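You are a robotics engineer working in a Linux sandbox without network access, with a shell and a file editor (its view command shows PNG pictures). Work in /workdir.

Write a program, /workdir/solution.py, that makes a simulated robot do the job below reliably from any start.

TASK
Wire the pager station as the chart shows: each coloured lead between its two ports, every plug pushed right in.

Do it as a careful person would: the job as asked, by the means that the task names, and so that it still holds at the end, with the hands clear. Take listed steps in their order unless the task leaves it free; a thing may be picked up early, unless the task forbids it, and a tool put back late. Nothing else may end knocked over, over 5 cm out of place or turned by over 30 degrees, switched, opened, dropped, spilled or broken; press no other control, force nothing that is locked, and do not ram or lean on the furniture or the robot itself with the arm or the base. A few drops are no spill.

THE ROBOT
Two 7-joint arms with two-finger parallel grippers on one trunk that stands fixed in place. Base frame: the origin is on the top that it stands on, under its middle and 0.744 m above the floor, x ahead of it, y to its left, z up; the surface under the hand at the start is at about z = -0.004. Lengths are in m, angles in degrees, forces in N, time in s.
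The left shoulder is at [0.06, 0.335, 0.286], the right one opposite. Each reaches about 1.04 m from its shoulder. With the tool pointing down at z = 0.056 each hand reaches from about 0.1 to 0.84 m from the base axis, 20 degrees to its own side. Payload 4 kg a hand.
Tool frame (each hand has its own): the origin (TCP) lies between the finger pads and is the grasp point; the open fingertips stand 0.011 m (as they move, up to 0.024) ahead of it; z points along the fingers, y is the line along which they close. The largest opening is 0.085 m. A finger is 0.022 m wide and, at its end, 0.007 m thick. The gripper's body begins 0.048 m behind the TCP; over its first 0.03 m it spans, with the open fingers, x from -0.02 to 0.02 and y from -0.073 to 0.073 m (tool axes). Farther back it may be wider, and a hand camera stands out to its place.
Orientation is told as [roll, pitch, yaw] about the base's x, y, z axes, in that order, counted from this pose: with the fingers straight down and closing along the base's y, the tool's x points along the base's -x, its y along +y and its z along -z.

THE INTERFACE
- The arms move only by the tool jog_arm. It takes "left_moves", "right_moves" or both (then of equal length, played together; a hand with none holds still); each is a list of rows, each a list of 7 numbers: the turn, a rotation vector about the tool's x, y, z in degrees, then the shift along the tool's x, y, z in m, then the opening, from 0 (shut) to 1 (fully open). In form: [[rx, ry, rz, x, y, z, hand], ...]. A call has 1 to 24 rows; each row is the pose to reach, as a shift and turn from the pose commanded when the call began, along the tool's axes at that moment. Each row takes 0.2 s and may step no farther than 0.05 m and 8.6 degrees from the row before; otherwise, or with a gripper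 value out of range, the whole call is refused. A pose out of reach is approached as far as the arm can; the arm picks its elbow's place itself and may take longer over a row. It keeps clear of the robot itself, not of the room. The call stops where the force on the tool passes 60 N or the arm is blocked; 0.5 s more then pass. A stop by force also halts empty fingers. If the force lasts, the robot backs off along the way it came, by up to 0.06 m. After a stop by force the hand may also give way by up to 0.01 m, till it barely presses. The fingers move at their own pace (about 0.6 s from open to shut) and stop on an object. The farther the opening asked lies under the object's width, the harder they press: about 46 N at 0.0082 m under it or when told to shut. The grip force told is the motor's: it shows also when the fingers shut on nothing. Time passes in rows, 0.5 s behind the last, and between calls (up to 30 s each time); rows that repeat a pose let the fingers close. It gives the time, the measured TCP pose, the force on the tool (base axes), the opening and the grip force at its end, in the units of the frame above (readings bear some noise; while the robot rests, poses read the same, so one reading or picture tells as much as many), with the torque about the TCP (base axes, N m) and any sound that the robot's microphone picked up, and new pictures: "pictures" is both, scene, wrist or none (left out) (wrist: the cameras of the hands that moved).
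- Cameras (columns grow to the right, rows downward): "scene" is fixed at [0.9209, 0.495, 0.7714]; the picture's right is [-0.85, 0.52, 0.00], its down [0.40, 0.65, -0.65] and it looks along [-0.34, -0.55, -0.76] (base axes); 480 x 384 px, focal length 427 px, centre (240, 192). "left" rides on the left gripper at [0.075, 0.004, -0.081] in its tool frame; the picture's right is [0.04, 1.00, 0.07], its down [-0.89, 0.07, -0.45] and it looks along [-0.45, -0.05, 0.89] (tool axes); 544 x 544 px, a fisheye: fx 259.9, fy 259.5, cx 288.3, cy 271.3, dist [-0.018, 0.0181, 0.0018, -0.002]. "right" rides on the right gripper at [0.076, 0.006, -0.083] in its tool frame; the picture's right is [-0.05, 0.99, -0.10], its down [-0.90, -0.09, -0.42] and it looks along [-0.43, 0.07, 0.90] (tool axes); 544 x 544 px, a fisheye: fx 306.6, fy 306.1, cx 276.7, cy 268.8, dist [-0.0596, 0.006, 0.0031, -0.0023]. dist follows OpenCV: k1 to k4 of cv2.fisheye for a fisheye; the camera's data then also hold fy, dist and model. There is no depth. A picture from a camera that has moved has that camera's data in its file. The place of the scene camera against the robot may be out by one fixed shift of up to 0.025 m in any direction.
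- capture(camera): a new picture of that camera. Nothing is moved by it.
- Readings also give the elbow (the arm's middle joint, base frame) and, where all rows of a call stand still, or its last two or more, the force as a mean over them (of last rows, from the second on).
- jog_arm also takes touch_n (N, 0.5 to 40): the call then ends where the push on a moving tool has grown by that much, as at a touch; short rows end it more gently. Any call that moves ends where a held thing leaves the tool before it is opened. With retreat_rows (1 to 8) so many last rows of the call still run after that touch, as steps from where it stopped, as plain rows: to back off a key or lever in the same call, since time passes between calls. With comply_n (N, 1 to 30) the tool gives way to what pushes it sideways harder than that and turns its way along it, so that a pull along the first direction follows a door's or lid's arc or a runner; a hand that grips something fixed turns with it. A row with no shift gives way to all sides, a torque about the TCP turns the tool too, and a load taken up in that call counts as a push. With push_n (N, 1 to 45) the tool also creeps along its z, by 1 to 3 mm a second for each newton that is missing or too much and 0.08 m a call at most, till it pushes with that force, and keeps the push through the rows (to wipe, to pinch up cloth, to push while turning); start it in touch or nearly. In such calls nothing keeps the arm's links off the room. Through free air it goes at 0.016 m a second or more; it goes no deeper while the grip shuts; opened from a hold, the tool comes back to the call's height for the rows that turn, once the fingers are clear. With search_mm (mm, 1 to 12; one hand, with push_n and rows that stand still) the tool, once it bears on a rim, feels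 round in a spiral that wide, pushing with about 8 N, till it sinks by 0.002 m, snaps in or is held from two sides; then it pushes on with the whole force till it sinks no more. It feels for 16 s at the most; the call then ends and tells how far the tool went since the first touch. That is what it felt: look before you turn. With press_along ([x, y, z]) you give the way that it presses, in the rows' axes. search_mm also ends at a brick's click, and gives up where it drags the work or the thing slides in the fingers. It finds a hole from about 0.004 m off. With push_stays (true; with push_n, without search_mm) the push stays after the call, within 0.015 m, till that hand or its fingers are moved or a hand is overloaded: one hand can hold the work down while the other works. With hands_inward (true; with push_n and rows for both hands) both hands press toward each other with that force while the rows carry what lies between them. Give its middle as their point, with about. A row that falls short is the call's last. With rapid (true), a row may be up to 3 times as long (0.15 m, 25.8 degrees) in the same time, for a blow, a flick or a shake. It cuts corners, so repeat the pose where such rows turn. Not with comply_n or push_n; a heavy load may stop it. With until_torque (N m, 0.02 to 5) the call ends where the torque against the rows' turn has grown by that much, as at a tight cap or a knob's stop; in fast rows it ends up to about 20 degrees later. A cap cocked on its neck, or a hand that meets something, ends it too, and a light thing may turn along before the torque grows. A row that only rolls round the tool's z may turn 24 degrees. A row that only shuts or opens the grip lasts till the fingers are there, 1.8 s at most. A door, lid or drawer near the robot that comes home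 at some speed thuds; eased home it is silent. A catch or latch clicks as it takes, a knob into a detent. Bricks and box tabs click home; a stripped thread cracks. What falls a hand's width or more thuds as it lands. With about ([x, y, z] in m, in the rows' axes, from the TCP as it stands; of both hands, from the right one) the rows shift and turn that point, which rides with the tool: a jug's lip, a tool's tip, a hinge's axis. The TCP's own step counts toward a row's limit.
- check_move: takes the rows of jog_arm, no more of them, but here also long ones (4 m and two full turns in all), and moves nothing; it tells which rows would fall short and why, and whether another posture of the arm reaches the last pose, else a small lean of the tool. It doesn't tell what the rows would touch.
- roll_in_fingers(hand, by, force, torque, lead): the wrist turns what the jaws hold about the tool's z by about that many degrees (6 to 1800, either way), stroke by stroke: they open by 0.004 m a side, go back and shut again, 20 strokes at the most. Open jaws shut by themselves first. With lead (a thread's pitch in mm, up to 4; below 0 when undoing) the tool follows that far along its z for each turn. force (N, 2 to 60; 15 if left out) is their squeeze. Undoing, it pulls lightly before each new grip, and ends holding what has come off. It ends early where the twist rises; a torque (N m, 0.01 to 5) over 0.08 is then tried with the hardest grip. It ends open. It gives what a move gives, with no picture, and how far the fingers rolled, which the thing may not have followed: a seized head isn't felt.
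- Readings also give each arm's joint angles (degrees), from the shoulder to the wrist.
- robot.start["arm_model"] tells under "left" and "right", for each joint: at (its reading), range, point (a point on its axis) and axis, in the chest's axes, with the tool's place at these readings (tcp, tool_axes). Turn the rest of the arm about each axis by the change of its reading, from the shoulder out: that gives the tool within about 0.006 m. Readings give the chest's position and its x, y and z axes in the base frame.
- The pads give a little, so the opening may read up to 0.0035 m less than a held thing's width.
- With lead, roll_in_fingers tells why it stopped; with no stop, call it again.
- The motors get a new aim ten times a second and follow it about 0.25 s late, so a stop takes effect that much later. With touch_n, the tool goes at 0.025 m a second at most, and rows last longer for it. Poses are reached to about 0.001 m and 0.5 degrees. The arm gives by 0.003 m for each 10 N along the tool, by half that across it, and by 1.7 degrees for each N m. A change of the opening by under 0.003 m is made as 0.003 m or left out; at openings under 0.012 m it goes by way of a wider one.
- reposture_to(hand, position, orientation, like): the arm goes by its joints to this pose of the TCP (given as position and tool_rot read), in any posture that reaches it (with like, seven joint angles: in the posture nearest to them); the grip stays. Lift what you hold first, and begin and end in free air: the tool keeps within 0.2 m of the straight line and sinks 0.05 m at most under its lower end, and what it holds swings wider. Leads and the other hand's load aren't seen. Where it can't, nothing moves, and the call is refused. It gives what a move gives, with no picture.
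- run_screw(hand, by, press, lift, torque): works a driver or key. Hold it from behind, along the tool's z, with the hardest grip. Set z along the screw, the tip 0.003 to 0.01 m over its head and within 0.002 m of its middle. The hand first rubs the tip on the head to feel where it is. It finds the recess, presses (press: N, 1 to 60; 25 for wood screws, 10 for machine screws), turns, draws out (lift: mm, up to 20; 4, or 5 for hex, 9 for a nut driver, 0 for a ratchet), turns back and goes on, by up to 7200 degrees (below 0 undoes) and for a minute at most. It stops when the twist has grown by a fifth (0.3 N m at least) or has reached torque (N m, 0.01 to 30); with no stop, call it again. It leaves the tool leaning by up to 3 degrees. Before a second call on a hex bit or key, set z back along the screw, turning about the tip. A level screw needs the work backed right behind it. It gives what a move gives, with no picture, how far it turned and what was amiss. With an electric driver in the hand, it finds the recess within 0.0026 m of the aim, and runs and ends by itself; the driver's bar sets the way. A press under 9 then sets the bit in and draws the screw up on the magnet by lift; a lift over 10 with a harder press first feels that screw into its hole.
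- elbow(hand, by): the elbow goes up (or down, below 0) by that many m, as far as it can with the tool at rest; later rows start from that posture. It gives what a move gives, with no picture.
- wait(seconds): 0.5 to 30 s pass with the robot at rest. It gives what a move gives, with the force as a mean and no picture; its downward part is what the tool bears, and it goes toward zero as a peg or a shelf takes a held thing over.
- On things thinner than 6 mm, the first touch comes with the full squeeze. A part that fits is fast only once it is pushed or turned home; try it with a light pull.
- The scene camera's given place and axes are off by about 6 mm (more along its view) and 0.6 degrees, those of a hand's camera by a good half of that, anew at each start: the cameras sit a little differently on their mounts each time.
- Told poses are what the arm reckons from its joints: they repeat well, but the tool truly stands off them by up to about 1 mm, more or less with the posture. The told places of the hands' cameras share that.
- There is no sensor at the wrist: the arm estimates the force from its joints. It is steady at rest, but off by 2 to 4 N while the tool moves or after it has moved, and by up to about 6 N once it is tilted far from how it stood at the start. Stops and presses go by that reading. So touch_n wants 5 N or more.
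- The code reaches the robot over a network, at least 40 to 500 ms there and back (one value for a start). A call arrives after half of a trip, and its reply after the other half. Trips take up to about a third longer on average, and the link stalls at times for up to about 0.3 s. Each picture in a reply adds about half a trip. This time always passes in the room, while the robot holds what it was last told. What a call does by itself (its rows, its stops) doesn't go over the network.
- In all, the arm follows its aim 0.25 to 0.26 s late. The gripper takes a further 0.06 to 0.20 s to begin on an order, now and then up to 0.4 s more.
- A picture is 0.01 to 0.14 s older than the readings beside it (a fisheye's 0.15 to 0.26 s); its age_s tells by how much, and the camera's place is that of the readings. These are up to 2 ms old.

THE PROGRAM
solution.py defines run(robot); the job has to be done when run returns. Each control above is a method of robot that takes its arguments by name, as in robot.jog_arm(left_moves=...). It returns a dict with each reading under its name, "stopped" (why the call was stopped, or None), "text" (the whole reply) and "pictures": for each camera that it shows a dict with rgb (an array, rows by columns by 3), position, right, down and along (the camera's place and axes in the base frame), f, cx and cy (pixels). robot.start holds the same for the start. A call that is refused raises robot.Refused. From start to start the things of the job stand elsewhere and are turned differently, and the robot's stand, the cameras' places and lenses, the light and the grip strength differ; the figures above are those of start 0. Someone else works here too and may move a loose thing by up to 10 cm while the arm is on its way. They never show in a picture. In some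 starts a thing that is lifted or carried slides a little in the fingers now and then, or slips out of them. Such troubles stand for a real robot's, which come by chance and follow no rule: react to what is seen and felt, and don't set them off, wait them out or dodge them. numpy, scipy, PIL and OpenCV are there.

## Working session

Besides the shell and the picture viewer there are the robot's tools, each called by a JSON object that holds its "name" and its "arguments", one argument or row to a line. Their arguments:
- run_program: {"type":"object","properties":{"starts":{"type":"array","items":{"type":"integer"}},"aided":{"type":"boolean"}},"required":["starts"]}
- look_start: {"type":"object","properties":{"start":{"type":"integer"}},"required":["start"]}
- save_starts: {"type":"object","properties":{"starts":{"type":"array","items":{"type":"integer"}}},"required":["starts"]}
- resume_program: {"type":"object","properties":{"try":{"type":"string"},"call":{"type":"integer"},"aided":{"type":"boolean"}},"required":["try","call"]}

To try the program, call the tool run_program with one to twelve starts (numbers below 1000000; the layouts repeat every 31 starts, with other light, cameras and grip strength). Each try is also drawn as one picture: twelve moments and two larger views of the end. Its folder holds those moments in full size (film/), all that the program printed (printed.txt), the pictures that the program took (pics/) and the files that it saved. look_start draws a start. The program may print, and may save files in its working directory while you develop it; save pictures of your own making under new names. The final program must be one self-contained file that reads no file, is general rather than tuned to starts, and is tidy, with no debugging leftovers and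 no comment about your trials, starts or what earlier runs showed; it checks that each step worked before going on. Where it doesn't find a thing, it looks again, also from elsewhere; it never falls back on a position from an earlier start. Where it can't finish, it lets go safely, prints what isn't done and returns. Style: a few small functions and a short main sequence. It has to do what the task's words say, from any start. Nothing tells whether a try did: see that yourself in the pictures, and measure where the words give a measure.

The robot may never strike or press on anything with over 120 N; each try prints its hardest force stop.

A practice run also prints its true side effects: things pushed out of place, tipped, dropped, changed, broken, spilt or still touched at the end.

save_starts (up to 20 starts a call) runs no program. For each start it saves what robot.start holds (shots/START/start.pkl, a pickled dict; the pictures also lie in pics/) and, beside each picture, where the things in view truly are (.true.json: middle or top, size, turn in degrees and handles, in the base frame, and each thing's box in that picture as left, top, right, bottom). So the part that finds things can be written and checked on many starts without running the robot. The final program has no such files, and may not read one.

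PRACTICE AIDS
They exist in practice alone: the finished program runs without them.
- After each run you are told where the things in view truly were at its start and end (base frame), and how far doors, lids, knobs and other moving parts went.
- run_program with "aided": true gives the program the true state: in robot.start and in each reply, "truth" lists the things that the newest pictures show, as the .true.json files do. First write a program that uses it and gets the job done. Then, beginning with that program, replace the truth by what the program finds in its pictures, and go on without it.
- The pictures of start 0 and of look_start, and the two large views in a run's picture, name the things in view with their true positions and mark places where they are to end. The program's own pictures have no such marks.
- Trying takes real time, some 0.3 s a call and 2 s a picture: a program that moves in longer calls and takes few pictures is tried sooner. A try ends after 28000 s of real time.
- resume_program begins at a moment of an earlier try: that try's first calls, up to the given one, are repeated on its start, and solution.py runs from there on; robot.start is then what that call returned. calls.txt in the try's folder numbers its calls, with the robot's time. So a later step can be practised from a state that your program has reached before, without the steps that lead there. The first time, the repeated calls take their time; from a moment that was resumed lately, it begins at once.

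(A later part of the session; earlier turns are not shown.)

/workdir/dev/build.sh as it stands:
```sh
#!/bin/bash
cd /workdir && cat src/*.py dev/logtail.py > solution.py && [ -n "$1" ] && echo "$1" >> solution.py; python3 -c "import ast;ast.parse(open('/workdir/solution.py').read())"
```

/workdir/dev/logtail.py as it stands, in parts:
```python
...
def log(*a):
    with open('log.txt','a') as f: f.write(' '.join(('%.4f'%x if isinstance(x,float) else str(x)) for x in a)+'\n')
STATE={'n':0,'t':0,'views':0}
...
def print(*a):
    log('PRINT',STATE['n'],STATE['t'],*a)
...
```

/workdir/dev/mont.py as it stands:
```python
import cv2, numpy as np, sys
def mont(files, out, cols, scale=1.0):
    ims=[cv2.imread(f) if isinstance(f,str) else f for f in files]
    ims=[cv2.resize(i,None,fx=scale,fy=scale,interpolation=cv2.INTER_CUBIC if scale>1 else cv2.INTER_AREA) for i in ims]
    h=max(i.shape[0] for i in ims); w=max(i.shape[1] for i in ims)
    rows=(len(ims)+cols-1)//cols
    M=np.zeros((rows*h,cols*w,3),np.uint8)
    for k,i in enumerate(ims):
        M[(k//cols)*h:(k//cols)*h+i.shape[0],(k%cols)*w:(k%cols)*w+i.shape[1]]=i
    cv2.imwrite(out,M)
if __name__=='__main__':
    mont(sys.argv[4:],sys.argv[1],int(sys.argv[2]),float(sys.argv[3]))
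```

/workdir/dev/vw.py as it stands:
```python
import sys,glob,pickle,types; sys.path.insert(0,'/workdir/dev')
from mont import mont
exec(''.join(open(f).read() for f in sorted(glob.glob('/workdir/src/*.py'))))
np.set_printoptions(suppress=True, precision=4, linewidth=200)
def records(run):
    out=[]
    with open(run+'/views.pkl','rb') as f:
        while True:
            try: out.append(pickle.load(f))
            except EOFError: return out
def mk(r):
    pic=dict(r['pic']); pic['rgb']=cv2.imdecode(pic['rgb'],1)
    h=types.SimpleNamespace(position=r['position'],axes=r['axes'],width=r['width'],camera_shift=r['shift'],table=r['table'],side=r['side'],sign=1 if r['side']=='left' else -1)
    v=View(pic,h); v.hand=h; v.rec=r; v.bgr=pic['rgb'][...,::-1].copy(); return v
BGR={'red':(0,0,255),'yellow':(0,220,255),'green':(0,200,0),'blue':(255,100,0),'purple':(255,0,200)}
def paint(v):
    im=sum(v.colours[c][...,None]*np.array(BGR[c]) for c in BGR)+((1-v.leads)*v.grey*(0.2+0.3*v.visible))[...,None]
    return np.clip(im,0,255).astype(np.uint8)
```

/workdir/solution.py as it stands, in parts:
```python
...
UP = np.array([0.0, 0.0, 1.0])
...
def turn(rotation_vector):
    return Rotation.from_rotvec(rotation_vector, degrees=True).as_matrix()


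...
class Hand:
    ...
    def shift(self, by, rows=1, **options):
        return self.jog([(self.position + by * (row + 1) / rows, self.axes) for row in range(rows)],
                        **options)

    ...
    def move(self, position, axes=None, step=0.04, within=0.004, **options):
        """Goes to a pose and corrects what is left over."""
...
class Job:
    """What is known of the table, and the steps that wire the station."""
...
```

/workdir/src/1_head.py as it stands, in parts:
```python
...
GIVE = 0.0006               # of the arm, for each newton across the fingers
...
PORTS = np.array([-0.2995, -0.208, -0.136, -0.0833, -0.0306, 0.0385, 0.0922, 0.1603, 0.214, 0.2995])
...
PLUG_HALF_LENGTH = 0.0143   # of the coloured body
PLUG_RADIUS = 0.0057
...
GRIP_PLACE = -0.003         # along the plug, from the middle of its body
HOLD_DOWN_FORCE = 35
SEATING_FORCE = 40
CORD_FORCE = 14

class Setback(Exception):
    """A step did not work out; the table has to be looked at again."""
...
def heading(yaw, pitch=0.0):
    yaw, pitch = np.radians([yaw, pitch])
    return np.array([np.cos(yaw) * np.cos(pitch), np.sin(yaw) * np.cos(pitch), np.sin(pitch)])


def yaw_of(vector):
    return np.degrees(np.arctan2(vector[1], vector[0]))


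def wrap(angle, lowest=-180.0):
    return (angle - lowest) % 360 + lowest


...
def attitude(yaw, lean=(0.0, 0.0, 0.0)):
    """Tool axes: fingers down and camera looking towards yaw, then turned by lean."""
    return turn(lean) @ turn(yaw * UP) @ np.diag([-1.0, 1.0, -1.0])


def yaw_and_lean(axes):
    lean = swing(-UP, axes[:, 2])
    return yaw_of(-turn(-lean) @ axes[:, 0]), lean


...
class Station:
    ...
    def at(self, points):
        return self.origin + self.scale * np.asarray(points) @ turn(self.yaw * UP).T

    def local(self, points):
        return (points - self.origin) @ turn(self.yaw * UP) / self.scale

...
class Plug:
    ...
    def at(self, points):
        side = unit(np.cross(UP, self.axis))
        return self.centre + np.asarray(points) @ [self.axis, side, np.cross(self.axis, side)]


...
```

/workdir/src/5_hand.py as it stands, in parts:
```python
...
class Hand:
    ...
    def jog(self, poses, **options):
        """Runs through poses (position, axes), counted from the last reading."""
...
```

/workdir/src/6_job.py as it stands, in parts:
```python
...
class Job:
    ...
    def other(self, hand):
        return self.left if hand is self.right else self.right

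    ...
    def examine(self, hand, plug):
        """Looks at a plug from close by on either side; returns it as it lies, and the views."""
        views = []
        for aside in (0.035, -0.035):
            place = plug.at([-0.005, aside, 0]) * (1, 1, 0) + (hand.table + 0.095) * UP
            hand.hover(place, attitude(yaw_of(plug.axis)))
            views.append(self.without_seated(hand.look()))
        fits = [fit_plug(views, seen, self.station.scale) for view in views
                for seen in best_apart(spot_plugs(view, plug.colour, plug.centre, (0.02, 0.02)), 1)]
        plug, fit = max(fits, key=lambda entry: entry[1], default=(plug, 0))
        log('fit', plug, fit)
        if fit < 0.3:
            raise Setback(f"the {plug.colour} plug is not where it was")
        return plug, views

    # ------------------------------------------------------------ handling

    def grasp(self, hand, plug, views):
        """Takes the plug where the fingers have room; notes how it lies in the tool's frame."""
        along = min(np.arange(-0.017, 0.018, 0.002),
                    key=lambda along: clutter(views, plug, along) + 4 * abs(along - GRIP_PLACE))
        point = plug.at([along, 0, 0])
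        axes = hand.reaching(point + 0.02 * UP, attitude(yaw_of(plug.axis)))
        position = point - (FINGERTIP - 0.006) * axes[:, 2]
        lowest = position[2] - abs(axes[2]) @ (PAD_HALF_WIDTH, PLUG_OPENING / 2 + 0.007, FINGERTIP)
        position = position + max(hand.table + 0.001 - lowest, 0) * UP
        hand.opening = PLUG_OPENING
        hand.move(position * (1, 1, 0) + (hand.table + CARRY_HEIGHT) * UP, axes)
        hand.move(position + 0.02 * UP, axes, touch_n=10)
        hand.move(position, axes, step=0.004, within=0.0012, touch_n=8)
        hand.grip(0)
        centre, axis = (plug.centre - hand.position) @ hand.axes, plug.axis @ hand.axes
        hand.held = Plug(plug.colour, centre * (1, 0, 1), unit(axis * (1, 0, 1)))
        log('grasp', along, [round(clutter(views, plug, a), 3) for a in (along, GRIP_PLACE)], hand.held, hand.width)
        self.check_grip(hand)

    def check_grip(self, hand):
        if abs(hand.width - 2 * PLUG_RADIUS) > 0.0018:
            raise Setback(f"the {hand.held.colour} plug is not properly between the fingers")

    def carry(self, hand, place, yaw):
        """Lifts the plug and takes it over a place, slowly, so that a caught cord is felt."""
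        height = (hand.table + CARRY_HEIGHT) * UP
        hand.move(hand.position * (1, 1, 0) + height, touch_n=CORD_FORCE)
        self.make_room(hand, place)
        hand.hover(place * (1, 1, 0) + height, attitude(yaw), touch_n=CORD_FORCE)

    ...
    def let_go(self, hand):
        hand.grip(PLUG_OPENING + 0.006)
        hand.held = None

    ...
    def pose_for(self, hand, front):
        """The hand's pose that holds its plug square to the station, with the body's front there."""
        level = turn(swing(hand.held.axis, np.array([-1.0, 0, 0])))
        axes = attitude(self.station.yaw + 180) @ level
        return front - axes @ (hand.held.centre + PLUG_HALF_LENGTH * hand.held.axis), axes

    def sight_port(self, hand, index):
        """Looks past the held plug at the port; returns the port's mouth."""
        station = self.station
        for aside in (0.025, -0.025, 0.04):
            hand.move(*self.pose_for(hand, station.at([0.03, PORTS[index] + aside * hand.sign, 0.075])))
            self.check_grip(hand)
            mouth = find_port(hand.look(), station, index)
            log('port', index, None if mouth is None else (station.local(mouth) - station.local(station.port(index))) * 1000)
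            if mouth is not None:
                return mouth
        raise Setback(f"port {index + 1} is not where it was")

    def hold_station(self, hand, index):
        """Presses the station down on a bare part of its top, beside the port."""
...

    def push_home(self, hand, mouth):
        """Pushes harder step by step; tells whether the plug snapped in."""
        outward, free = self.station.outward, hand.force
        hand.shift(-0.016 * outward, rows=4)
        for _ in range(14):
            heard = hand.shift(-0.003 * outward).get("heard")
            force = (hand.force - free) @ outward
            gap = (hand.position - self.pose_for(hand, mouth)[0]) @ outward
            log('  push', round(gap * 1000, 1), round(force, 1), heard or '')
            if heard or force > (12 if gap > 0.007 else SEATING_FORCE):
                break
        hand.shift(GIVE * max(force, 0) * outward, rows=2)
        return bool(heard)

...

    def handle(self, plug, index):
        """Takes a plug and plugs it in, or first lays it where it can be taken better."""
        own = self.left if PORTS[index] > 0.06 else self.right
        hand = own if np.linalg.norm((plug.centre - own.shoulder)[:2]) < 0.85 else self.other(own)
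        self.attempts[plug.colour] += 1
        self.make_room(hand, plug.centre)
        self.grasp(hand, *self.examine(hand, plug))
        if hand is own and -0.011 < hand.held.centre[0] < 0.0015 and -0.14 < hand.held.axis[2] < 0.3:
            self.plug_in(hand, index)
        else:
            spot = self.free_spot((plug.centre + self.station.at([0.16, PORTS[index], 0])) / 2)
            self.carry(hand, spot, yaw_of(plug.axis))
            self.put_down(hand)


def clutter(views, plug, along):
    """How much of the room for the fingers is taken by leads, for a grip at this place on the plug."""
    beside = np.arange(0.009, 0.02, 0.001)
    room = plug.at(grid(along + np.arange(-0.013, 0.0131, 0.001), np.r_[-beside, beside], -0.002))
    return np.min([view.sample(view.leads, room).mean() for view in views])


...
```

View /workdir/runs/008_start3/film.png

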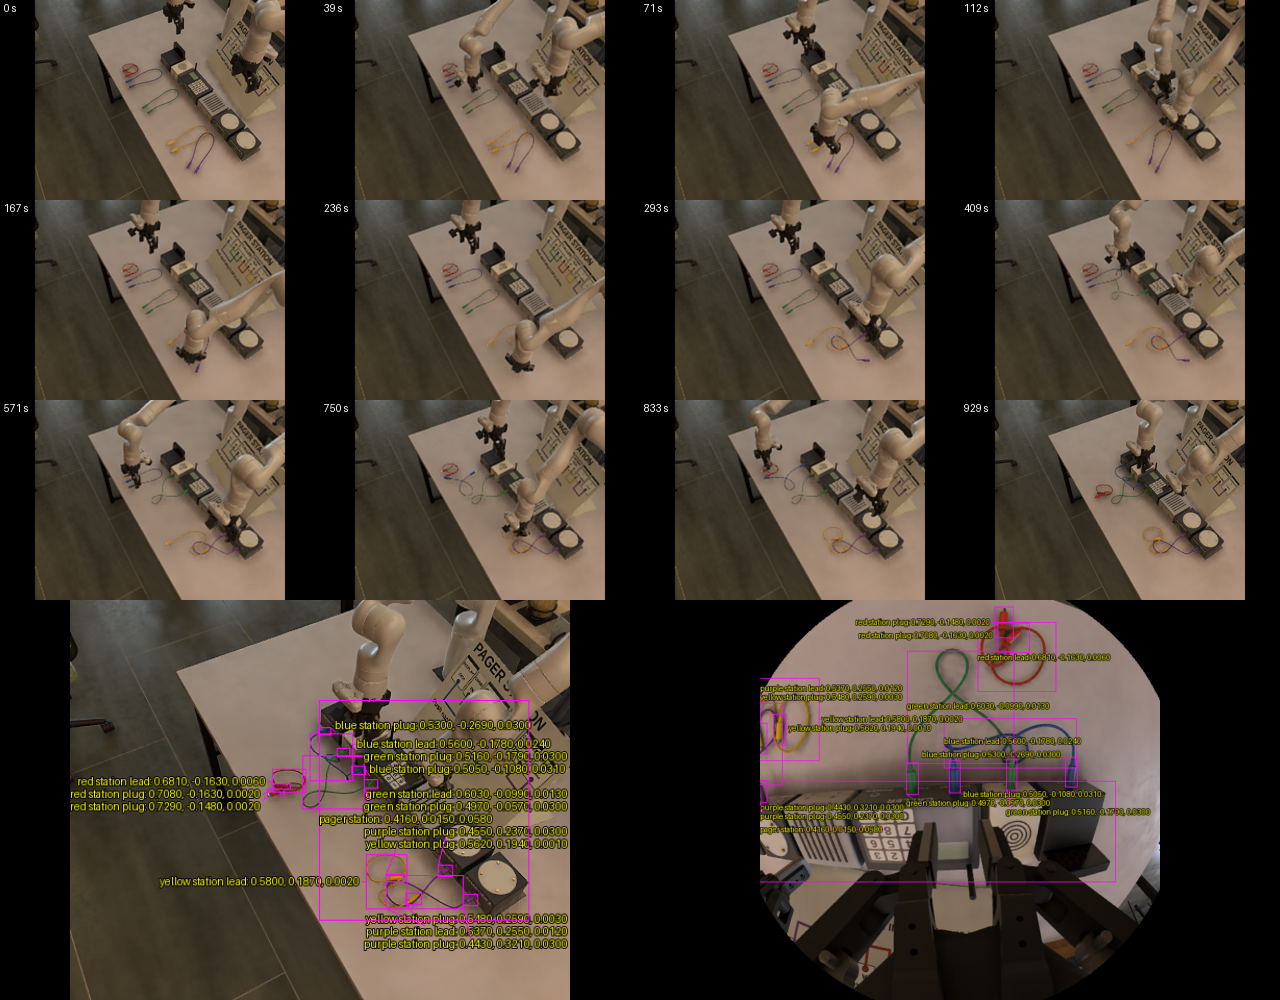

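```bash
cd /workdir && cat > dev/ports.py <<'E'
import sys; sys.path.insert(0,'/workdir/dev')
exec(open('/workdir/dev/vw.py').read())
def true_station(T):
    s=[t for t in T if t['name']=='pager station']
    if not s: return None
    s=s[0]; yaw=wrap(s['yaw']-90,-90) if abs(wrap(s['yaw']-90))<90 else wrap(s['yaw']+90); k=s['size'][0]/.714
    c=np.array(s['centre']); c[2]=s['foot_top_z'][0]
    return Station(c+k*0.057*heading(yaw),yaw,k)
if __name__=='__main__':
    R=[r for r in records(sys.argv[1]) if r['tag']=='sight_port']
    ims=[]
    for r in R:
        v=mk(r); ts=true_station(r['truth'])
        pl=min([t for t in r['truth'] if 'plug' in t['name']],key=lambda t:np.linalg.norm(np.array(t['centre'])-r['position']))
        print(r['n'],r['side'],pl['name'],((np.array(pl['centre'])-r['position'])@r['axes']*1000).round(1),pl['tilt'],pl['foot_top_z'],yaw_and_lean(r['axes'])[1].round(1))
        ims.append(v.bgr[200:480,130:430])
    mont(ims[:18],'dev/m.png',6,1.0)
E
python3 dev/ports.py runs/008_start3 | awk 'NR%3==0'
```

```text
46 left yellow station plug [-2.9  0.1 17.9] 88 [0.062, 0.079] [ 0.6 -3.5  0. ]
94 left purple station plug [-1.7  0.1 20.4] 90 [0.064, 0.078] [ 0.1 -0.4  0. ]
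130 left purple station plug [-1.4 -0.1 18.6] 90 [0.065, 0.08] [ 0.3 -0.6  0. ]
169 right green station plug [-3.1  0.6 18.9] 92 [0.063, 0.08] [-1.2  8.3  0. ]
202 right green station plug [-3.2  0.8 19. ] 91 [0.064, 0.08] [-0.5  3.1  0. ]
238 right green station plug [-3.3  0.9 18.2] 93 [0.064, 0.082] [-0.4  2.6  0. ]
271 left purple station plug [-1.8  0.4 20. ] 90 [0.065, 0.078] [-0.   0.3  0. ]
305 right blue station plug [-2.2  0.7 19.8] 89 [0.065, 0.079] [ 0.1 -0.4  0. ]
341 right blue station plug [-3.6  0.6 17.6] 91 [0.066, 0.079] [-0.5  3.7  0. ]
378 left yellow station plug [-2.1 -0.2 20.2] 87 [0.06, 0.078] [ 0.5 -3.8  0. ]
402 right blue station plug [-3.7  0.5 18.7] 90 [0.065, 0.078] [-0.7  3.5  0. ]
460 right blue station plug [-2.5  0.3 20.2] 92 [0.063, 0.08] [-0.7  3.8  0. ]
```

View /workdir/dev/m.png

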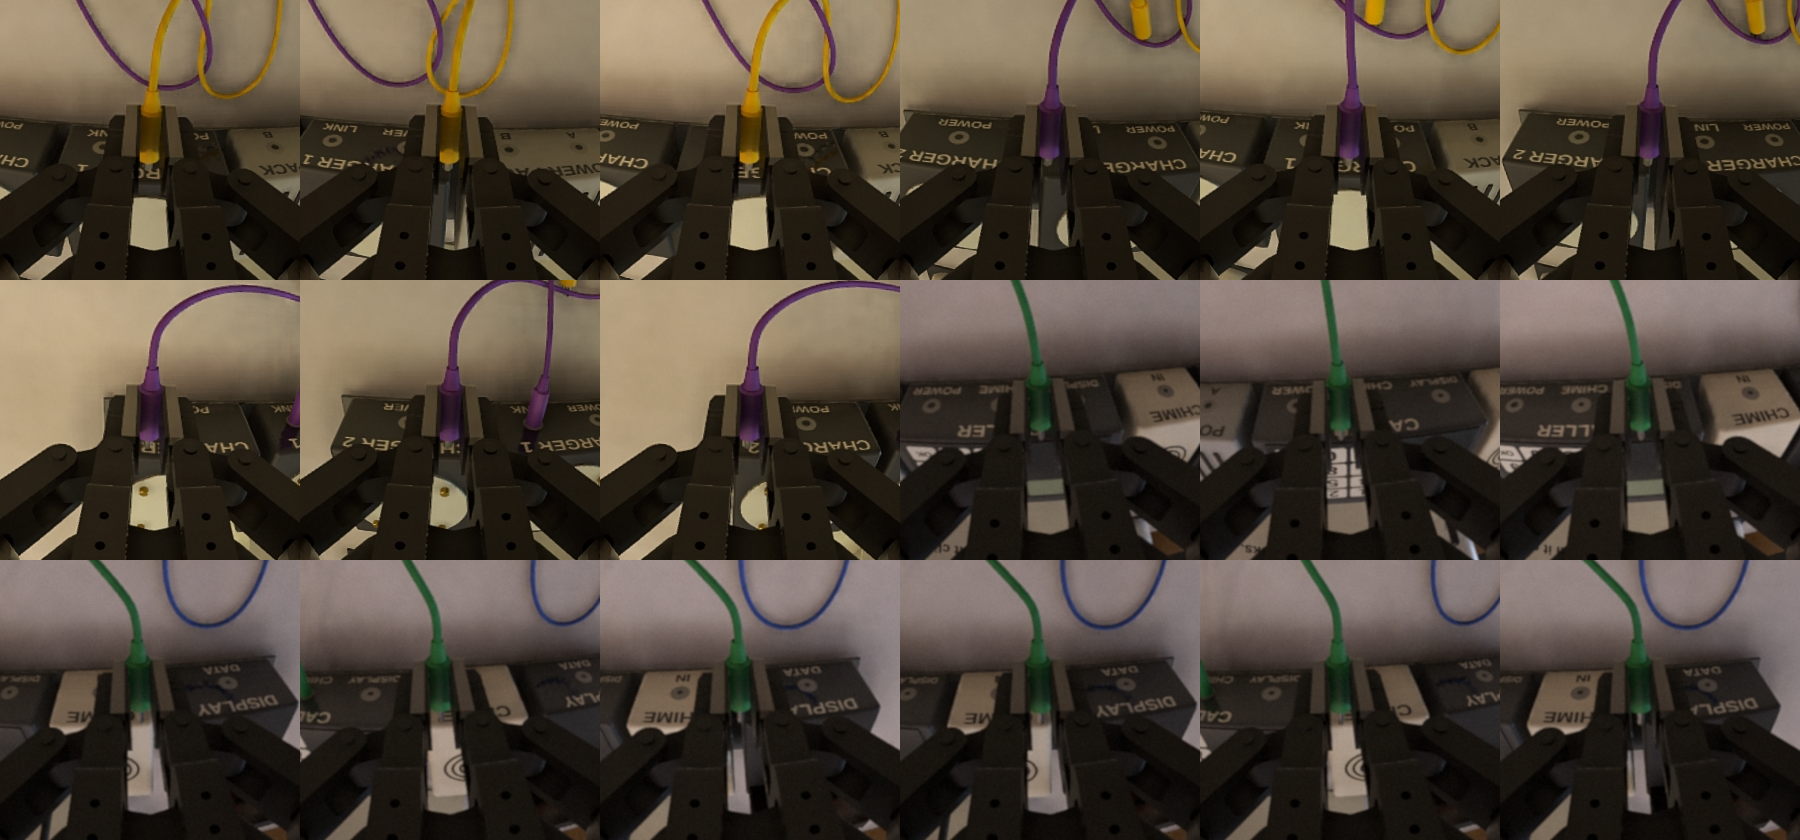

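```bash
cd /workdir && grep -B4 search_mm runs/008_start3/moves.txt | sed -E "s/J=\[[^]]*\]//; s/'press_along': \[[^]]*\],//; s/the commanded pose now.*'(, 'heard|\])/\1/; s/err=\[[^]]*\]//" | cut -c1-330 | tr -s ' ' | tail -54
```

```text
--
138 t=266.0 l n=4 [0.4516 0.3223 0.0512] [0.1, 1.7, -171.0] F=[ 8.2 -0.2 -0.7] w=0.0105 
139 t=266.8 l n=1 [0.4512 0.3222 0.0511] [0.0, 2.2, -171.0] F=[11.8 2.3 -4.7] w=0.0105 
140 t=267.7 l n=1 [0.451 0.322 0.0515] [0.1, 2.6, -171.0] F=[15.8 1.9 -2.7] w=0.0105 
141 t=268.7 l n=2 [0.4513 0.322 0.0506] [0.2, 1.0, -171.1] F=[ 2.2 -0.7 1.7] w=0.0105 
142 t=276.9 l n=3 [0.4432 0.3217 0.0516] [0.9, 10.3, -170.5] F=[ 1.5 0.9 -0.1] w=0.0105 {'push_n': 32, 'search_mm': 7} ['the left tool went since the first touch: [-0.008, -0.0002, 0.0006]', 'stopped in row 3 (left hand): it sank and bears again, or is held from two sides; the commanded pose is now the measured one']
--
175 t=348.1 r n=3 [ 0.5227 -0.0527 0.0509] [0.0, -8.0, -171.5] F=[ 1.3 -0.9 0. ] w=0.0109 
176 t=349.6 r n=4 [ 0.5154 -0.0539 0.0522] [-0.4, -7.1, -171.7] F=[13.9 1.9 -3.9] w=0.0109 
177 t=350.4 r n=1 [ 0.5153 -0.0541 0.0526] [-0.5, -6.5, -171.8] F=[18.4 3.2 -5.3] w=0.0109 
178 t=351.5 r n=2 [ 0.5158 -0.0538 0.0514] [-0.3, -8.2, -171.5] F=[ 2.5 1.4 -1.5] w=0.0109 
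179 t=357.2 r n=3 [ 0.498 -0.0562 0.0494] [-1.3, 2.5, -171.4] F=[ 2.7 1. -2.3] w=0.0109 {'push_n': 32, 'search_mm': 7} ['the right tool went since the first touch: [-0.0178, -0.0023, -0.002]', 'heard: snap', 'stopped in row 3 (right hand): it sank and bears again, or is held from two sides; the commanded pose is now the m
--
209 t=418.3 r n=1 [ 0.5416 -0.176 0.0507] [0.0, -3.1, -171.5] F=[-0.3 -0.3 -1.2] w=0.0109 
210 t=419.7 r n=4 [ 0.5323 -0.1772 0.0526] [0.0, -1.7, -171.5] F=[12.3 1.5 -5.3] w=0.0109 
211 t=420.7 r n=1 [ 0.5322 -0.1773 0.0528] [-0.1, -1.3, -171.5] F=[14.8 3.3 -4.9] w=0.0109 
212 t=421.8 r n=2 [ 0.5328 -0.177 0.0515] [0.0, -2.8, -171.5] F=[ 2.3 0.1 -1.1] w=0.0109 
213 t=427.4 r n=3 [ 0.5183 -0.1786 0.0498] [-0.5, 8.1, -171.9] F=[ 1.2 0.5 -2.6] w=0.0105 {'push_n': 32, 'search_mm': 7} ['the right tool went since the first touch: [-0.0142, -0.0013, -0.002]', 'stopped in row 3 (right hand): it sank and bears again, or is held from two sides; the commanded pose is now the measured one']
--
244 t=480.9 r n=3 [ 0.5415 -0.1753 0.0513] [0.0, -2.6, -171.5] F=[0. 0. 0.4] w=0.0109 
245 t=482.4 r n=4 [ 0.5322 -0.1764 0.0522] [0.0, -1.3, -171.6] F=[12.4 1. -4.4] w=0.0109 
246 t=483.2 r n=1 [ 0.5321 -0.1764 0.0524] [0.0, -0.9, -171.6] F=[16.6 0.9 -6.3] w=0.0109 
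247 t=484.2 r n=2 [ 0.5326 -0.1759 0.0508] [0.0, -2.6, -171.5] F=[1.3 0.5 1.1] w=0.0109 
248 t=491.7 r n=3 [ 0.516 -0.1788 0.0491] [-0.6, 6.3, -171.8] F=[ 3.5 0.6 -1.9] w=0.0109 {'push_n': 32, 'search_mm': 7} ['the right tool went since the first touch: [-0.0164, -0.0026, -0.0028]', 'heard: snap', 'stopped in row 3 (right hand): it sank and bears again, or is held from two sides; the commanded pose is now the 
--
278 t=540.6 l n=4 [0.4514 0.3226 0.0516] [0.0, 0.3, -171.5] F=[ 7.2 0.2 -1.3] w=0.0112 
279 t=541.5 l n=1 [0.4512 0.3226 0.0517] [0.0, 0.6, -171.5] F=[10.2 -0.5 -1.4] w=0.0112 
280 t=542.3 l n=1 [0.4511 0.3225 0.0519] [0.0, 1.1, -171.4] F=[14.7 0.8 -4.8] w=0.0112 
281 t=543.4 l n=2 [0.4514 0.3225 0.0513] [0.0, 0.0, -171.5] F=[ 4.3 -0.8 -0.1] w=0.0112 
282 t=548.5 l n=3 [0.4406 0.3215 0.0513] [1.1, 8.8, -170.5] F=[3. 0.1 0.1] w=0.0112 {'push_n': 32, 'search_mm': 7} ['the left tool went since the first touch: [-0.0106, -0.0012, -0.0003]', 'heard: snap', 'stopped in row 3 (left hand): it sank and bears again, or is held from two sides; the commanded pose is now the measured 
--
312 t=610.5 r n=1 [ 0.5516 -0.2656 0.051 ] [0.0, 0.5, -171.4] F=[-0.5 -0.3 -0.2] w=0.0112 
313 t=611.9 r n=4 [ 0.5405 -0.2665 0.0513] [0.0, 1.4, -171.4] F=[10.5 0.8 -4.9] w=0.0112 
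314 t=612.8 r n=1 [ 0.5394 -0.2668 0.0513] [0.0, 1.8, -171.4] F=[12.6 0.7 -6.2] w=0.0112 
315 t=613.8 r n=2 [ 0.54 -0.2665 0.0507] [-0.1, 0.4, -171.4] F=[ 1. 0.9 -2.6] w=0.0112 
316 t=621.7 r n=3 [ 0.5296 -0.2681 0.0499] [-0.2, 10.6, -171.0] F=[ 1.4 0.1 -0.8] w=0.0109 {'push_n': 32, 'search_mm': 7} ['the right tool went since the first touch: [-0.01, -0.0014, -0.0013]', 'stopped in row 3 (right hand): it sank and bears again, or is held from two sides; the commanded pose is now the measured one']
--
347 t=676.9 r n=2 [ 0.5557 -0.2651 0.0507] [-0.1, -3.7, -171.4] F=[ 0.3 -0.9 0.4] w=0.0112 
348 t=678.3 r n=4 [ 0.5471 -0.267 0.0524] [-0.1, -2.4, -171.4] F=[11.9 2. -4. ] w=0.0112 
349 t=679.1 r n=1 [ 0.5469 -0.2669 0.0528] [0.0, -1.9, -171.4] F=[17.1 1.1 -7.5] w=0.0112 
350 t=680.1 r n=2 [ 0.5475 -0.2664 0.0514] [-0.1, -3.6, -171.4] F=[ 2. -0.4 0.2] w=0.0112 
351 t=685.7 r n=3 [ 0.5347 -0.268 0.0494] [-1.7, 6.3, -171.8] F=[ 2.6 -1.1 -2.4] w=0.0112 {'push_n': 32, 'search_mm': 7} ['the right tool went since the first touch: [-0.0126, -0.0015, -0.0021]', 'stopped in row 3 (right hand): it sank and bears again, or is held from two sides; the commanded pose is now the measured one']
--
409 t=795.1 r n=1 [ 0.5542 -0.2653 0.0496] [0.0, -4.0, -171.0] F=[ 1. -0.9 -0.7] w=0.0112 
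410 t=796.6 r n=4 [ 0.5462 -0.2659 0.051 ] [0.0, -2.4, -171.0] F=[14.3 2.1 -6.6] w=0.0112 
411 t=797.4 r n=1 [ 0.5461 -0.2659 0.0512] [0.0, -2.0, -171.0] F=[17.6 3.1 -8. ] w=0.0112 
412 t=798.4 r n=2 [ 0.5467 -0.2659 0.0502] [0.0, -3.7, -171.0] F=[ 3.4 -0.3 -2. ] w=0.0112 
413 t=805.4 r n=3 [ 0.5298 -0.2688 0.0483] [-2.2, 6.2, -171.1] F=[ 2.5 0.7 -2. ] w=0.0109 {'push_n': 32, 'search_mm': 7} ['the right tool went since the first touch: [-0.0166, -0.0027, -0.0015]', 'heard: snap', 'stopped in row 3 (right hand): it sank and bears again, or is held from two sides; the commanded pose is now the 
--
466 t=915.9 r n=3 [ 0.5302 -0.1044 0.0515] [-0.2, -4.5, -170.8] F=[ 0.5 1. -0.6] w=0.0105 
467 t=917.3 r n=4 [ 0.5215 -0.1057 0.0527] [-0.3, -3.1, -170.9] F=[13.9 2.8 -5.8] w=0.0105 
468 t=918.1 r n=1 [ 0.5213 -0.1058 0.053 ] [-0.4, -2.5, -171.0] F=[17.2 3.1 -7.1] w=0.0105 
469 t=919.1 r n=2 [ 0.5216 -0.1055 0.0518] [-0.2, -4.2, -170.8] F=[ 3.5 2. -1.5] w=0.0105 
470 t=924.1 r n=3 [ 0.5058 -0.1079 0.0518] [-0.5, 2.9, -171.3] F=[ 2.4 0.4 -0.7] w=0.0105 {'push_n': 32, 'search_mm': 7} ['the right tool went since the first touch: [-0.0153, -0.0023, 0.0005]', 'heard: snap', 'stopped in row 3 (right hand): it sank and bears again, or is held from two sides; the commanded pose is now the m
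```

```bash
cd /workdir && sed -n '52p;175p' runs/008_start3/calls.txt | cut -c1-200; cat > dev/exp1.py <<'E'
def run(robot):
    job=Job(robot)
    hand=[h for h in job.hands if h.width>0.005][0]; hand.opening=0
    right=hand.side=='right'
    yaw=8.55 if right else 7.2
    out,al=heading(yaw),heading(yaw+90)
    # plug front in tool frame, true slope
    front=np.array([-0.0155,0,0.0207]) if right else np.array([-0.0175,0,0.0175])
    A0=turn((-2 if right else 2)*al*-1)@hand.axes
    F0=hand.position+hand.axes@front+0.004*out; F0[2]=0.0305
    def plug():
        T=hand.shift(0*UP,pictures='wrist')['truth']
        pl=min([t for t in T if 'plug' in t['name']],key=lambda t:np.linalg.norm(np.array(t['centre'])-hand.position))
        return ((np.array(pl['centre'])-hand.position)@hand.axes*1000).round(1),pl['centre'],pl['tilt'],[t['centre'] for t in T if 'pager' in t['name']]
    def go(dy,dz,dp):
        A=turn(dp*al)@A0; P=F0+dy*al/1000+dz*UP/1000-A@front
        hand.move(P,A,within=0.0004); return P,A
    def back(P):
        hand.shift(((P-hand.position)@out+0.006)*out,rows=8); f=hand.force@out
        hand.shift(0.02*out,rows=4); hand.shift(0.004*out); return f
    go(0,0,0); log(plug())
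    for dy,dz,dp in ((0,0,0),(0,-1.5,0),(0,1.5,0),(0,-3,0),(0,3,0),(2,0,0),(-2,0,0),(0,0,-4),(0,0,4),(0,0,-8)):
        P,A=go(dy,dz,dp); s=''; f0=hand.force
        hand.shift(-0.018*out,rows=4)
        for i in range(16):
            h=hand.shift(-0.003*out).get('heard'); f=hand.force-f0; q=(hand.position+hand.axes@front-F0)*1000
            s+=' |%.1f %.0f'%(q@out,f@out)
            if h or f@out>28: break
        log((dy,dz,dp),s,h,'y %.1f z %.1f'%(q@al,q[2]),'Fy %.0f Fz %.0f'%(f@al,f[2]),'pull',round(back(P)))
    log(plug())
    for about in (True,):
      for dy,dz in ((0,4.5),(4,-3)):
        P,A=go(dy,dz,0); hand.shift(-0.007*out,rows=2)
        try:
            r=hand.shift(0*UP,rows=3,push_n=26,press_along=(-out@hand.axes).tolist(),search_mm=7,about=front.tolist())
            q=(hand.position+hand.axes@front-F0)*1000
            log('search',(dy,dz),'%.1f %.1f %.1f'%(q@out,q@al,q[2]),Rotation.from_matrix(A.T@hand.axes).as_rotvec(degrees=True),r.get('heard'),r['stopped'][:80])
        except robot.Refused as e: log('refused',e)
        back(P)
    log(plug())
E
cat src/*.py dev/logtail.py dev/exp1.py > solution.py
```

```text
52 109.8 s jog_arm
175 348.1 s jog_arm
```

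{"name": "resume_program", "arguments": {
  "try": "008_start3",
  "call": 175,
  "aided": true
}}

```text
start 3: the program ran to its end; ended at 532 s after 165 calls; force stops 0; side effects: ps station is still touched; ps green lead a is still touched; picture: runs/009_start3/film.png
truly, at the start (base frame, m): blue station lead middle [0.624, -0.251, -0.001]; blue station plug middle [0.737, -0.222, 0.002], turned 94.0 degrees; blue station plug middle [0.74, -0.263, 0.002], turned 94.0 degrees; green station lead middle [0.603, -0.081, 0.0]; green station plug middle [0.711, -0.037, 0.001], turned -75.0 degrees; green station plug middle [0.721, -0.075, 0.001], turned -75.0 degrees; red station lead middle [0.688, -0.339, 0.002]; red station plug middle [0.728, -0.302, 0.002], turned 94.0 degrees; red station plug middle [0.729, -0.342, 0.002], turned 91.0 degrees; yellow station lead middle [0.573, 0.171, 0.0]; yellow station plug middle [0.685, 0.201, 0.001], turned 94.0 degrees; yellow station plug middle [0.688, 0.161, 0.001], turned 94.0 degrees; purple station lead middle [0.557, 0.242, 0.0]; purple station plug middle [0.636, 0.326, 0.002], turned 126.0 degrees; purple station plug middle [0.66, 0.294, 0.002], turned 125.0 degrees; pager station middle [0.423, 0.016, 0.058], turned 97.0 degrees
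truly, at the end (base frame, m): blue station lead middle [0.624, -0.251, -0.001]; blue station plug middle [0.737, -0.222, 0.002], turned 94.0 degrees; blue station plug middle [0.74, -0.263, 0.002], turned 94.0 degrees; green station lead middle [0.634, 0.005, 0.007]; green station plug middle [0.551, -0.049, 0.032], turned 90.0 degrees; green station plug middle [0.705, -0.084, 0.001], turned -126.0 degrees; red station lead middle [0.688, -0.339, 0.002]; red station plug middle [0.728, -0.302, 0.002], turned 94.0 degrees; red station plug middle [0.729, -0.342, 0.002], turned 91.0 degrees; yellow station lead middle [0.585, 0.178, 0.001]; yellow station plug middle [0.554, 0.24, 0.003], turned -74.0 degrees; yellow station plug middle [0.691, 0.16, 0.001], turned 99.0 degrees; purple station lead middle [0.545, 0.241, 0.005]; purple station plug middle [0.494, 0.341, 0.002], turned -117.0 degrees; purple station plug middle [0.455, 0.237, 0.03], turned -84.0 degrees; pager station middle [0.417, 0.015, 0.058], turned 99.0 degrees
```

{"name": "resume_program", "arguments": {
  "try": "008_start3",
  "call": 52,
  "aided": true
}}

```text
start 3: the program ran to its end; ended at 303 s after 178 calls; force stops 0; side effects: ps station is still touched; ps yellow lead a is still touched; picture: runs/010_start3/film.png
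truly, at the start (base frame, m): blue station lead middle [0.624, -0.251, -0.001]; blue station plug middle [0.737, -0.222, 0.002], turned 94.0 degrees; blue station plug middle [0.74, -0.263, 0.002], turned 94.0 degrees; green station lead middle [0.603, -0.081, 0.0]; green station plug middle [0.711, -0.037, 0.001], turned -75.0 degrees; green station plug middle [0.721, -0.075, 0.001], turned -75.0 degrees; red station lead middle [0.688, -0.339, 0.002]; red station plug middle [0.728, -0.302, 0.002], turned 94.0 degrees; red station plug middle [0.729, -0.342, 0.002], turned 91.0 degrees; yellow station lead middle [0.573, 0.171, 0.0]; yellow station plug middle [0.685, 0.201, 0.001], turned 94.0 degrees; yellow station plug middle [0.688, 0.161, 0.001], turned 94.0 degrees; purple station lead middle [0.557, 0.242, 0.0]; purple station plug middle [0.636, 0.326, 0.002], turned 126.0 degrees; purple station plug middle [0.66, 0.294, 0.002], turned 125.0 degrees; pager station middle [0.423, 0.016, 0.058], turned 97.0 degrees
truly, at the end (base frame, m): blue station lead middle [0.624, -0.251, -0.001]; blue station plug middle [0.737, -0.222, 0.002], turned 94.0 degrees; blue station plug middle [0.74, -0.263, 0.002], turned 94.0 degrees; green station lead middle [0.603, -0.081, 0.0]; green station plug middle [0.711, -0.037, 0.001], turned -75.0 degrees; green station plug middle [0.721, -0.075, 0.001], turned -75.0 degrees; red station lead middle [0.688, -0.339, 0.002]; red station plug middle [0.728, -0.302, 0.002], turned 94.0 degrees; red station plug middle [0.729, -0.342, 0.002], turned 91.0 degrees; yellow station lead middle [0.571, 0.137, 0.005]; yellow station plug middle [0.528, 0.19, 0.034], turned -65.0 degrees; yellow station plug middle [0.687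, 0.162, 0.001], turned 108.0 degrees; purple station lead middle [0.558, 0.202, 0.0]; purple station plug middle [0.619, 0.306, 0.002], turned 138.0 degrees; purple station plug middle [0.644, 0.268, 0.002], turned 139.0 degrees; pager station middle [0.423, 0.016, 0.058], turned 97.0 degrees
```

```bash
cd /workdir && for d in $(ls -d runs/* | tail -2); do echo $d; cat $d/log.txt; done
```

```text
runs/009_start3
(array([-3.4,  0.7, 19.5]), [0.521, -0.054, 0.03], 94, [[0.416, 0.015, 0.058]])
(0, 0, 0)  |-17.9 8 |-18.5 10 |-19.2 13 |-19.8 17 |-20.4 22 |-23.8 20 snap y 0.9 z -0.6 Fy 4 Fz -8 pull -29
(0, -1.5, 0)  |-16.7 5 |-17.4 9 |-18.1 12 |-18.9 18 |-18.9 25 |-18.9 28 None y 0.9 z 0.7 Fy 4 Fz -4 pull -5
(0, 1.5, 0)  |-17.1 9 |-17.4 14 |-18.1 17 |-18.6 20 |-18.9 26 |-18.8 28 None y 0.8 z 0.7 Fy 2 Fz -10 pull -10
(0, -3, 0)  |-10.4 18 |-10.4 22 |-18.0 14 |-18.4 19 |-19.0 25 |-18.9 28 None y 0.8 z 0.8 Fy 4 Fz -5 pull -7
(0, 3, 0)  |-11.5 15 |-11.4 20 |-11.5 24 |-11.5 24 |-11.6 27 |-11.6 28 None y 0.1 z 2.9 Fy 0 Fz -10 pull 9
(2, 0, 0)  |-16.7 6 |-18.0 10 |-18.2 14 |-18.9 18 |-19.1 23 |-19.1 28 None y 0.7 z 0.9 Fy 1 Fz -8 pull -1
(-2, 0, 0)  |-10.6 16 |-10.8 20 |-10.9 25 |-10.9 27 |-11.0 28 None y -3.0 z 1.7 Fy -3 Fz -8 pull 7
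(0, 0, -4)  |-15.7 12 |-15.6 14 |-15.9 19 |-16.6 24 |-16.5 28 None y 0.9 z 1.8 Fy 3 Fz -7 pull -1
(0, 0, 4)  |-17.6 8 |-18.3 12 |-18.7 14 |-19.5 18 |-22.0 19 |-24.2 19 snap y 0.7 z 0.4 Fy 4 Fz -9 pull -30
(0, 0, -8)  |-13.7 12 |-13.6 16 |-13.7 22 |-13.7 25 |-13.6 30 None y 0.7 z 2.7 Fy 3 Fz -7 pull -2
(array([-4. ,  0.1, 18.8]), [0.531, -0.052, 0.032], 80, [[0.417, 0.015, 0.058]])
search (0, 4.5) -17.7 0.6 0.6 [0.8329 2.0013 0.1833] None stopped in row 3 (right hand): it sank and bears again, or is held from two side
search (4, -3) -17.9 0.5 0.4 [0.3486 2.0008 0.2908] None stopped in row 3 (right hand): it sank and bears again, or is held from two side
(array([-3.9,  1.1, 17.7]), [0.551, -0.049, 0.032], 86, [[0.417, 0.015, 0.058]])
runs/010_start3
(array([-2.6,  0.3, 17.7]), [0.498, 0.186, 0.032], 86, [[0.423, 0.016, 0.058]])
(0, 0, 0)  |-17.2 7 |-17.9 10 |-18.9 14 |-19.3 18 |-19.7 21 |-20.0 25 |-20.2 31 None y 0.4 z 1.1 Fy 1 Fz -9 pull 0
(0, -1.5, 0)  |-16.5 7 |-18.0 9 |-18.8 12 |-19.7 16 |-19.8 20 |-19.9 23 |-19.9 28 |-20.0 33 None y 0.4 z 1.1 Fy 1 Fz -8 pull -7
(0, 1.5, 0)  |-16.8 9 |-16.8 13 |-18.5 15 |-19.2 19 |-19.5 23 |-20.2 27 |-20.3 32 None y 0.3 z 1.5 Fy 1 Fz -9 pull 0
(0, -3, 0)  |-15.2 9 |-15.2 13 |-17.4 13 |-19.5 15 |-20.0 18 |-20.1 22 |-20.2 28 None y 0.5 z 1.4 Fy 2 Fz -3 pull 0
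(0, 3, 0)  |-15.4 9 |-15.4 14 |-15.5 19 |-15.4 24 |-15.4 26 |-16.0 31 None y 0.2 z 4.7 Fy 2 Fz -7 pull -1
(2, 0, 0)  |-17.4 10 |-18.6 12 |-18.6 14 |-19.1 18 |-19.8 22 |-20.1 27 |-20.4 30 None y 0.4 z 2.3 Fy -2 Fz -8 pull 0
(-2, 0, 0)  |-15.9 8 |-16.9 9 |-17.4 13 |-19.7 13 |-20.0 17 |-20.5 22 |-20.8 26 |-21.0 30 None y 0.3 z 2.5 Fy 4 Fz -7 pull -9
(0, 0, -4)  |-17.4 5 |-18.6 8 |-18.7 12 |-19.1 17 |-19.6 20 |-20.1 24 |-20.4 28 |-20.8 32 None y 0.1 z 2.7 Fy 3 Fz -6 pull -8
(0, 0, 4)  |-17.7 7 |-18.2 9 |-19.3 13 |-19.9 18 |-20.5 21 |-20.6 24 |-22.3 27 |-24.1 28 snap y 0.6 z 1.1 Fy 1 Fz -10 pull -15
(0, 0, -8)  |-16.6 7 |-17.3 10 |-18.8 11 |-18.9 16 |-18.9 20 |-18.9 26 |-19.6 29 None y 0.4 z 2.8 Fy 2 Fz -3 pull -1
(array([-2.3,  0.2, 18. ]), [0.51, 0.187, 0.033], 76, [[0.423, 0.016, 0.058]])
search (0, 4.5) -20.6 0.4 1.8 [-0.4337  2.6025 -0.585 ] None stopped in row 3 (left hand): it sank and bears again, or is held from two sides
search (4, -3) -20.6 0.3 1.8 [-0.2732  1.5008 -0.2948] None stopped in row 3 (left hand): it sank and bears again, or is held from two sides
(array([-2.1, -0.1, 18. ]), [0.528, 0.19, 0.034], 82, [[0.423, 0.016, 0.058]])
```

```bash
cd /workdir && python3 - <<'E'
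p='src/6_job.py'; s=open(p).read()
a=s.index('    def push_home'); b=s.index('    def handle')
s=s[:a]+'''    def pushes(self, hand):
        """Feels for the hole, then pushes ever harder and rocks the plug; yields each reading."""
        outward, free = self.station.outward, hand.force
        front = (hand.held.centre + PLUG_HALF_LENGTH * hand.held.axis).tolist()
        yield hand.shift(0 * UP, rows=3, push_n=SEATING_FORCES[0], search_mm=7, about=front,
                         press_along=(-outward @ hand.axes).tolist())
        for force in SEATING_FORCES[1:]:
            for _ in range(8):
                if (hand.force - free) @ outward < force:
                    yield hand.shift(-0.0035 * outward)
            for angle in np.repeat([2.5, -2.5, -2.5, 2.5], 4):
                yield hand.jog([(hand.position, turn(angle * self.station.along) @ hand.axes)], about=front)

    def plug_in(self, hand, index):
        station = self.station
        self.carry(hand, station.at([0.06, PORTS[index], 0]), station.yaw + 180)
        mouth = self.sight_port(hand, index)
        self.hold_station(self.other(hand), index)
        position, axes = self.pose_for(hand, mouth + 0.026 * station.outward - 0.001 * UP)
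        hand.move(position + 0.04 * UP + 0.005 * station.outward, axes)
        hand.move(position, axes, step=0.015, within=0.001)
        self.check_grip(hand)
        free, n = hand.force, STATE['n']
        snapped = any("snap" in str(reading.get("heard")) for reading in self.pushes(hand))
        log('snap', snapped, STATE['n'] - n, station.local(hand.position + hand.axes @ (hand.held.centre + PLUG_HALF_LENGTH * hand.held.axis)) * 1000 - station.local(mouth) * 1000, Rotation.from_matrix(hand.axes @ axes.T).as_rotvec(degrees=True).round(1), hand.force)
        hand.shift(GIVE * max((hand.force - free) @ station.outward, 0) * station.outward, rows=2)
        if not snapped:
            raise Setback(f"the {hand.held.colour} plug did not snap into port {index + 1}")
        self.seated.add(index)
        self.attempts[hand.held.colour] = 0
        self.let_go(hand)

'''+s[b:]
s=s.replace("axes = attitude(self.station.yaw + 180) @ level","axes = attitude(self.station.yaw + 180, SAG * self.station.along) @ level")
s=s.replace("for aside in (0.025, -0.025, 0.04):","for aside in (0.06, -0.06, 0.075):")
s=s.replace("for aside in (0.035, -0.035):","for aside in (0.065, -0.065):")
s=s.replace('''is not where it was")
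        return plug, views''','''is not where it was")
        if plug.centre[2] < hand.table + PLUG_RADIUS + 0.0015 and abs(plug.axis[2]) < 0.1:
            plug = Plug(plug.colour, plug.centre * (1, 1, 0) + (hand.table + PLUG_RADIUS) * UP, heading(yaw_of(plug.axis)))
        return plug, views''')
s=s.replace("[round(clutter(views, plug, a), 3) for","[round(float(clutter(views, plug, a)), 3) for")
open(p,'w').write(s)
p='src/1_head.py'; s=open(p).read()
s=s.replace("HOLD_DOWN_FORCE = 35\nSEATING_FORCE = 40\n","HOLD_DOWN_FORCE = 42\nSEATING_FORCES = (23, 24, 32)\nSAG = 2.5                   # by which the push tips the plug\n")
open(p,'w').write(s)
E
dev/build.sh "ROUNDS=20"
```

```text
(no output)
```

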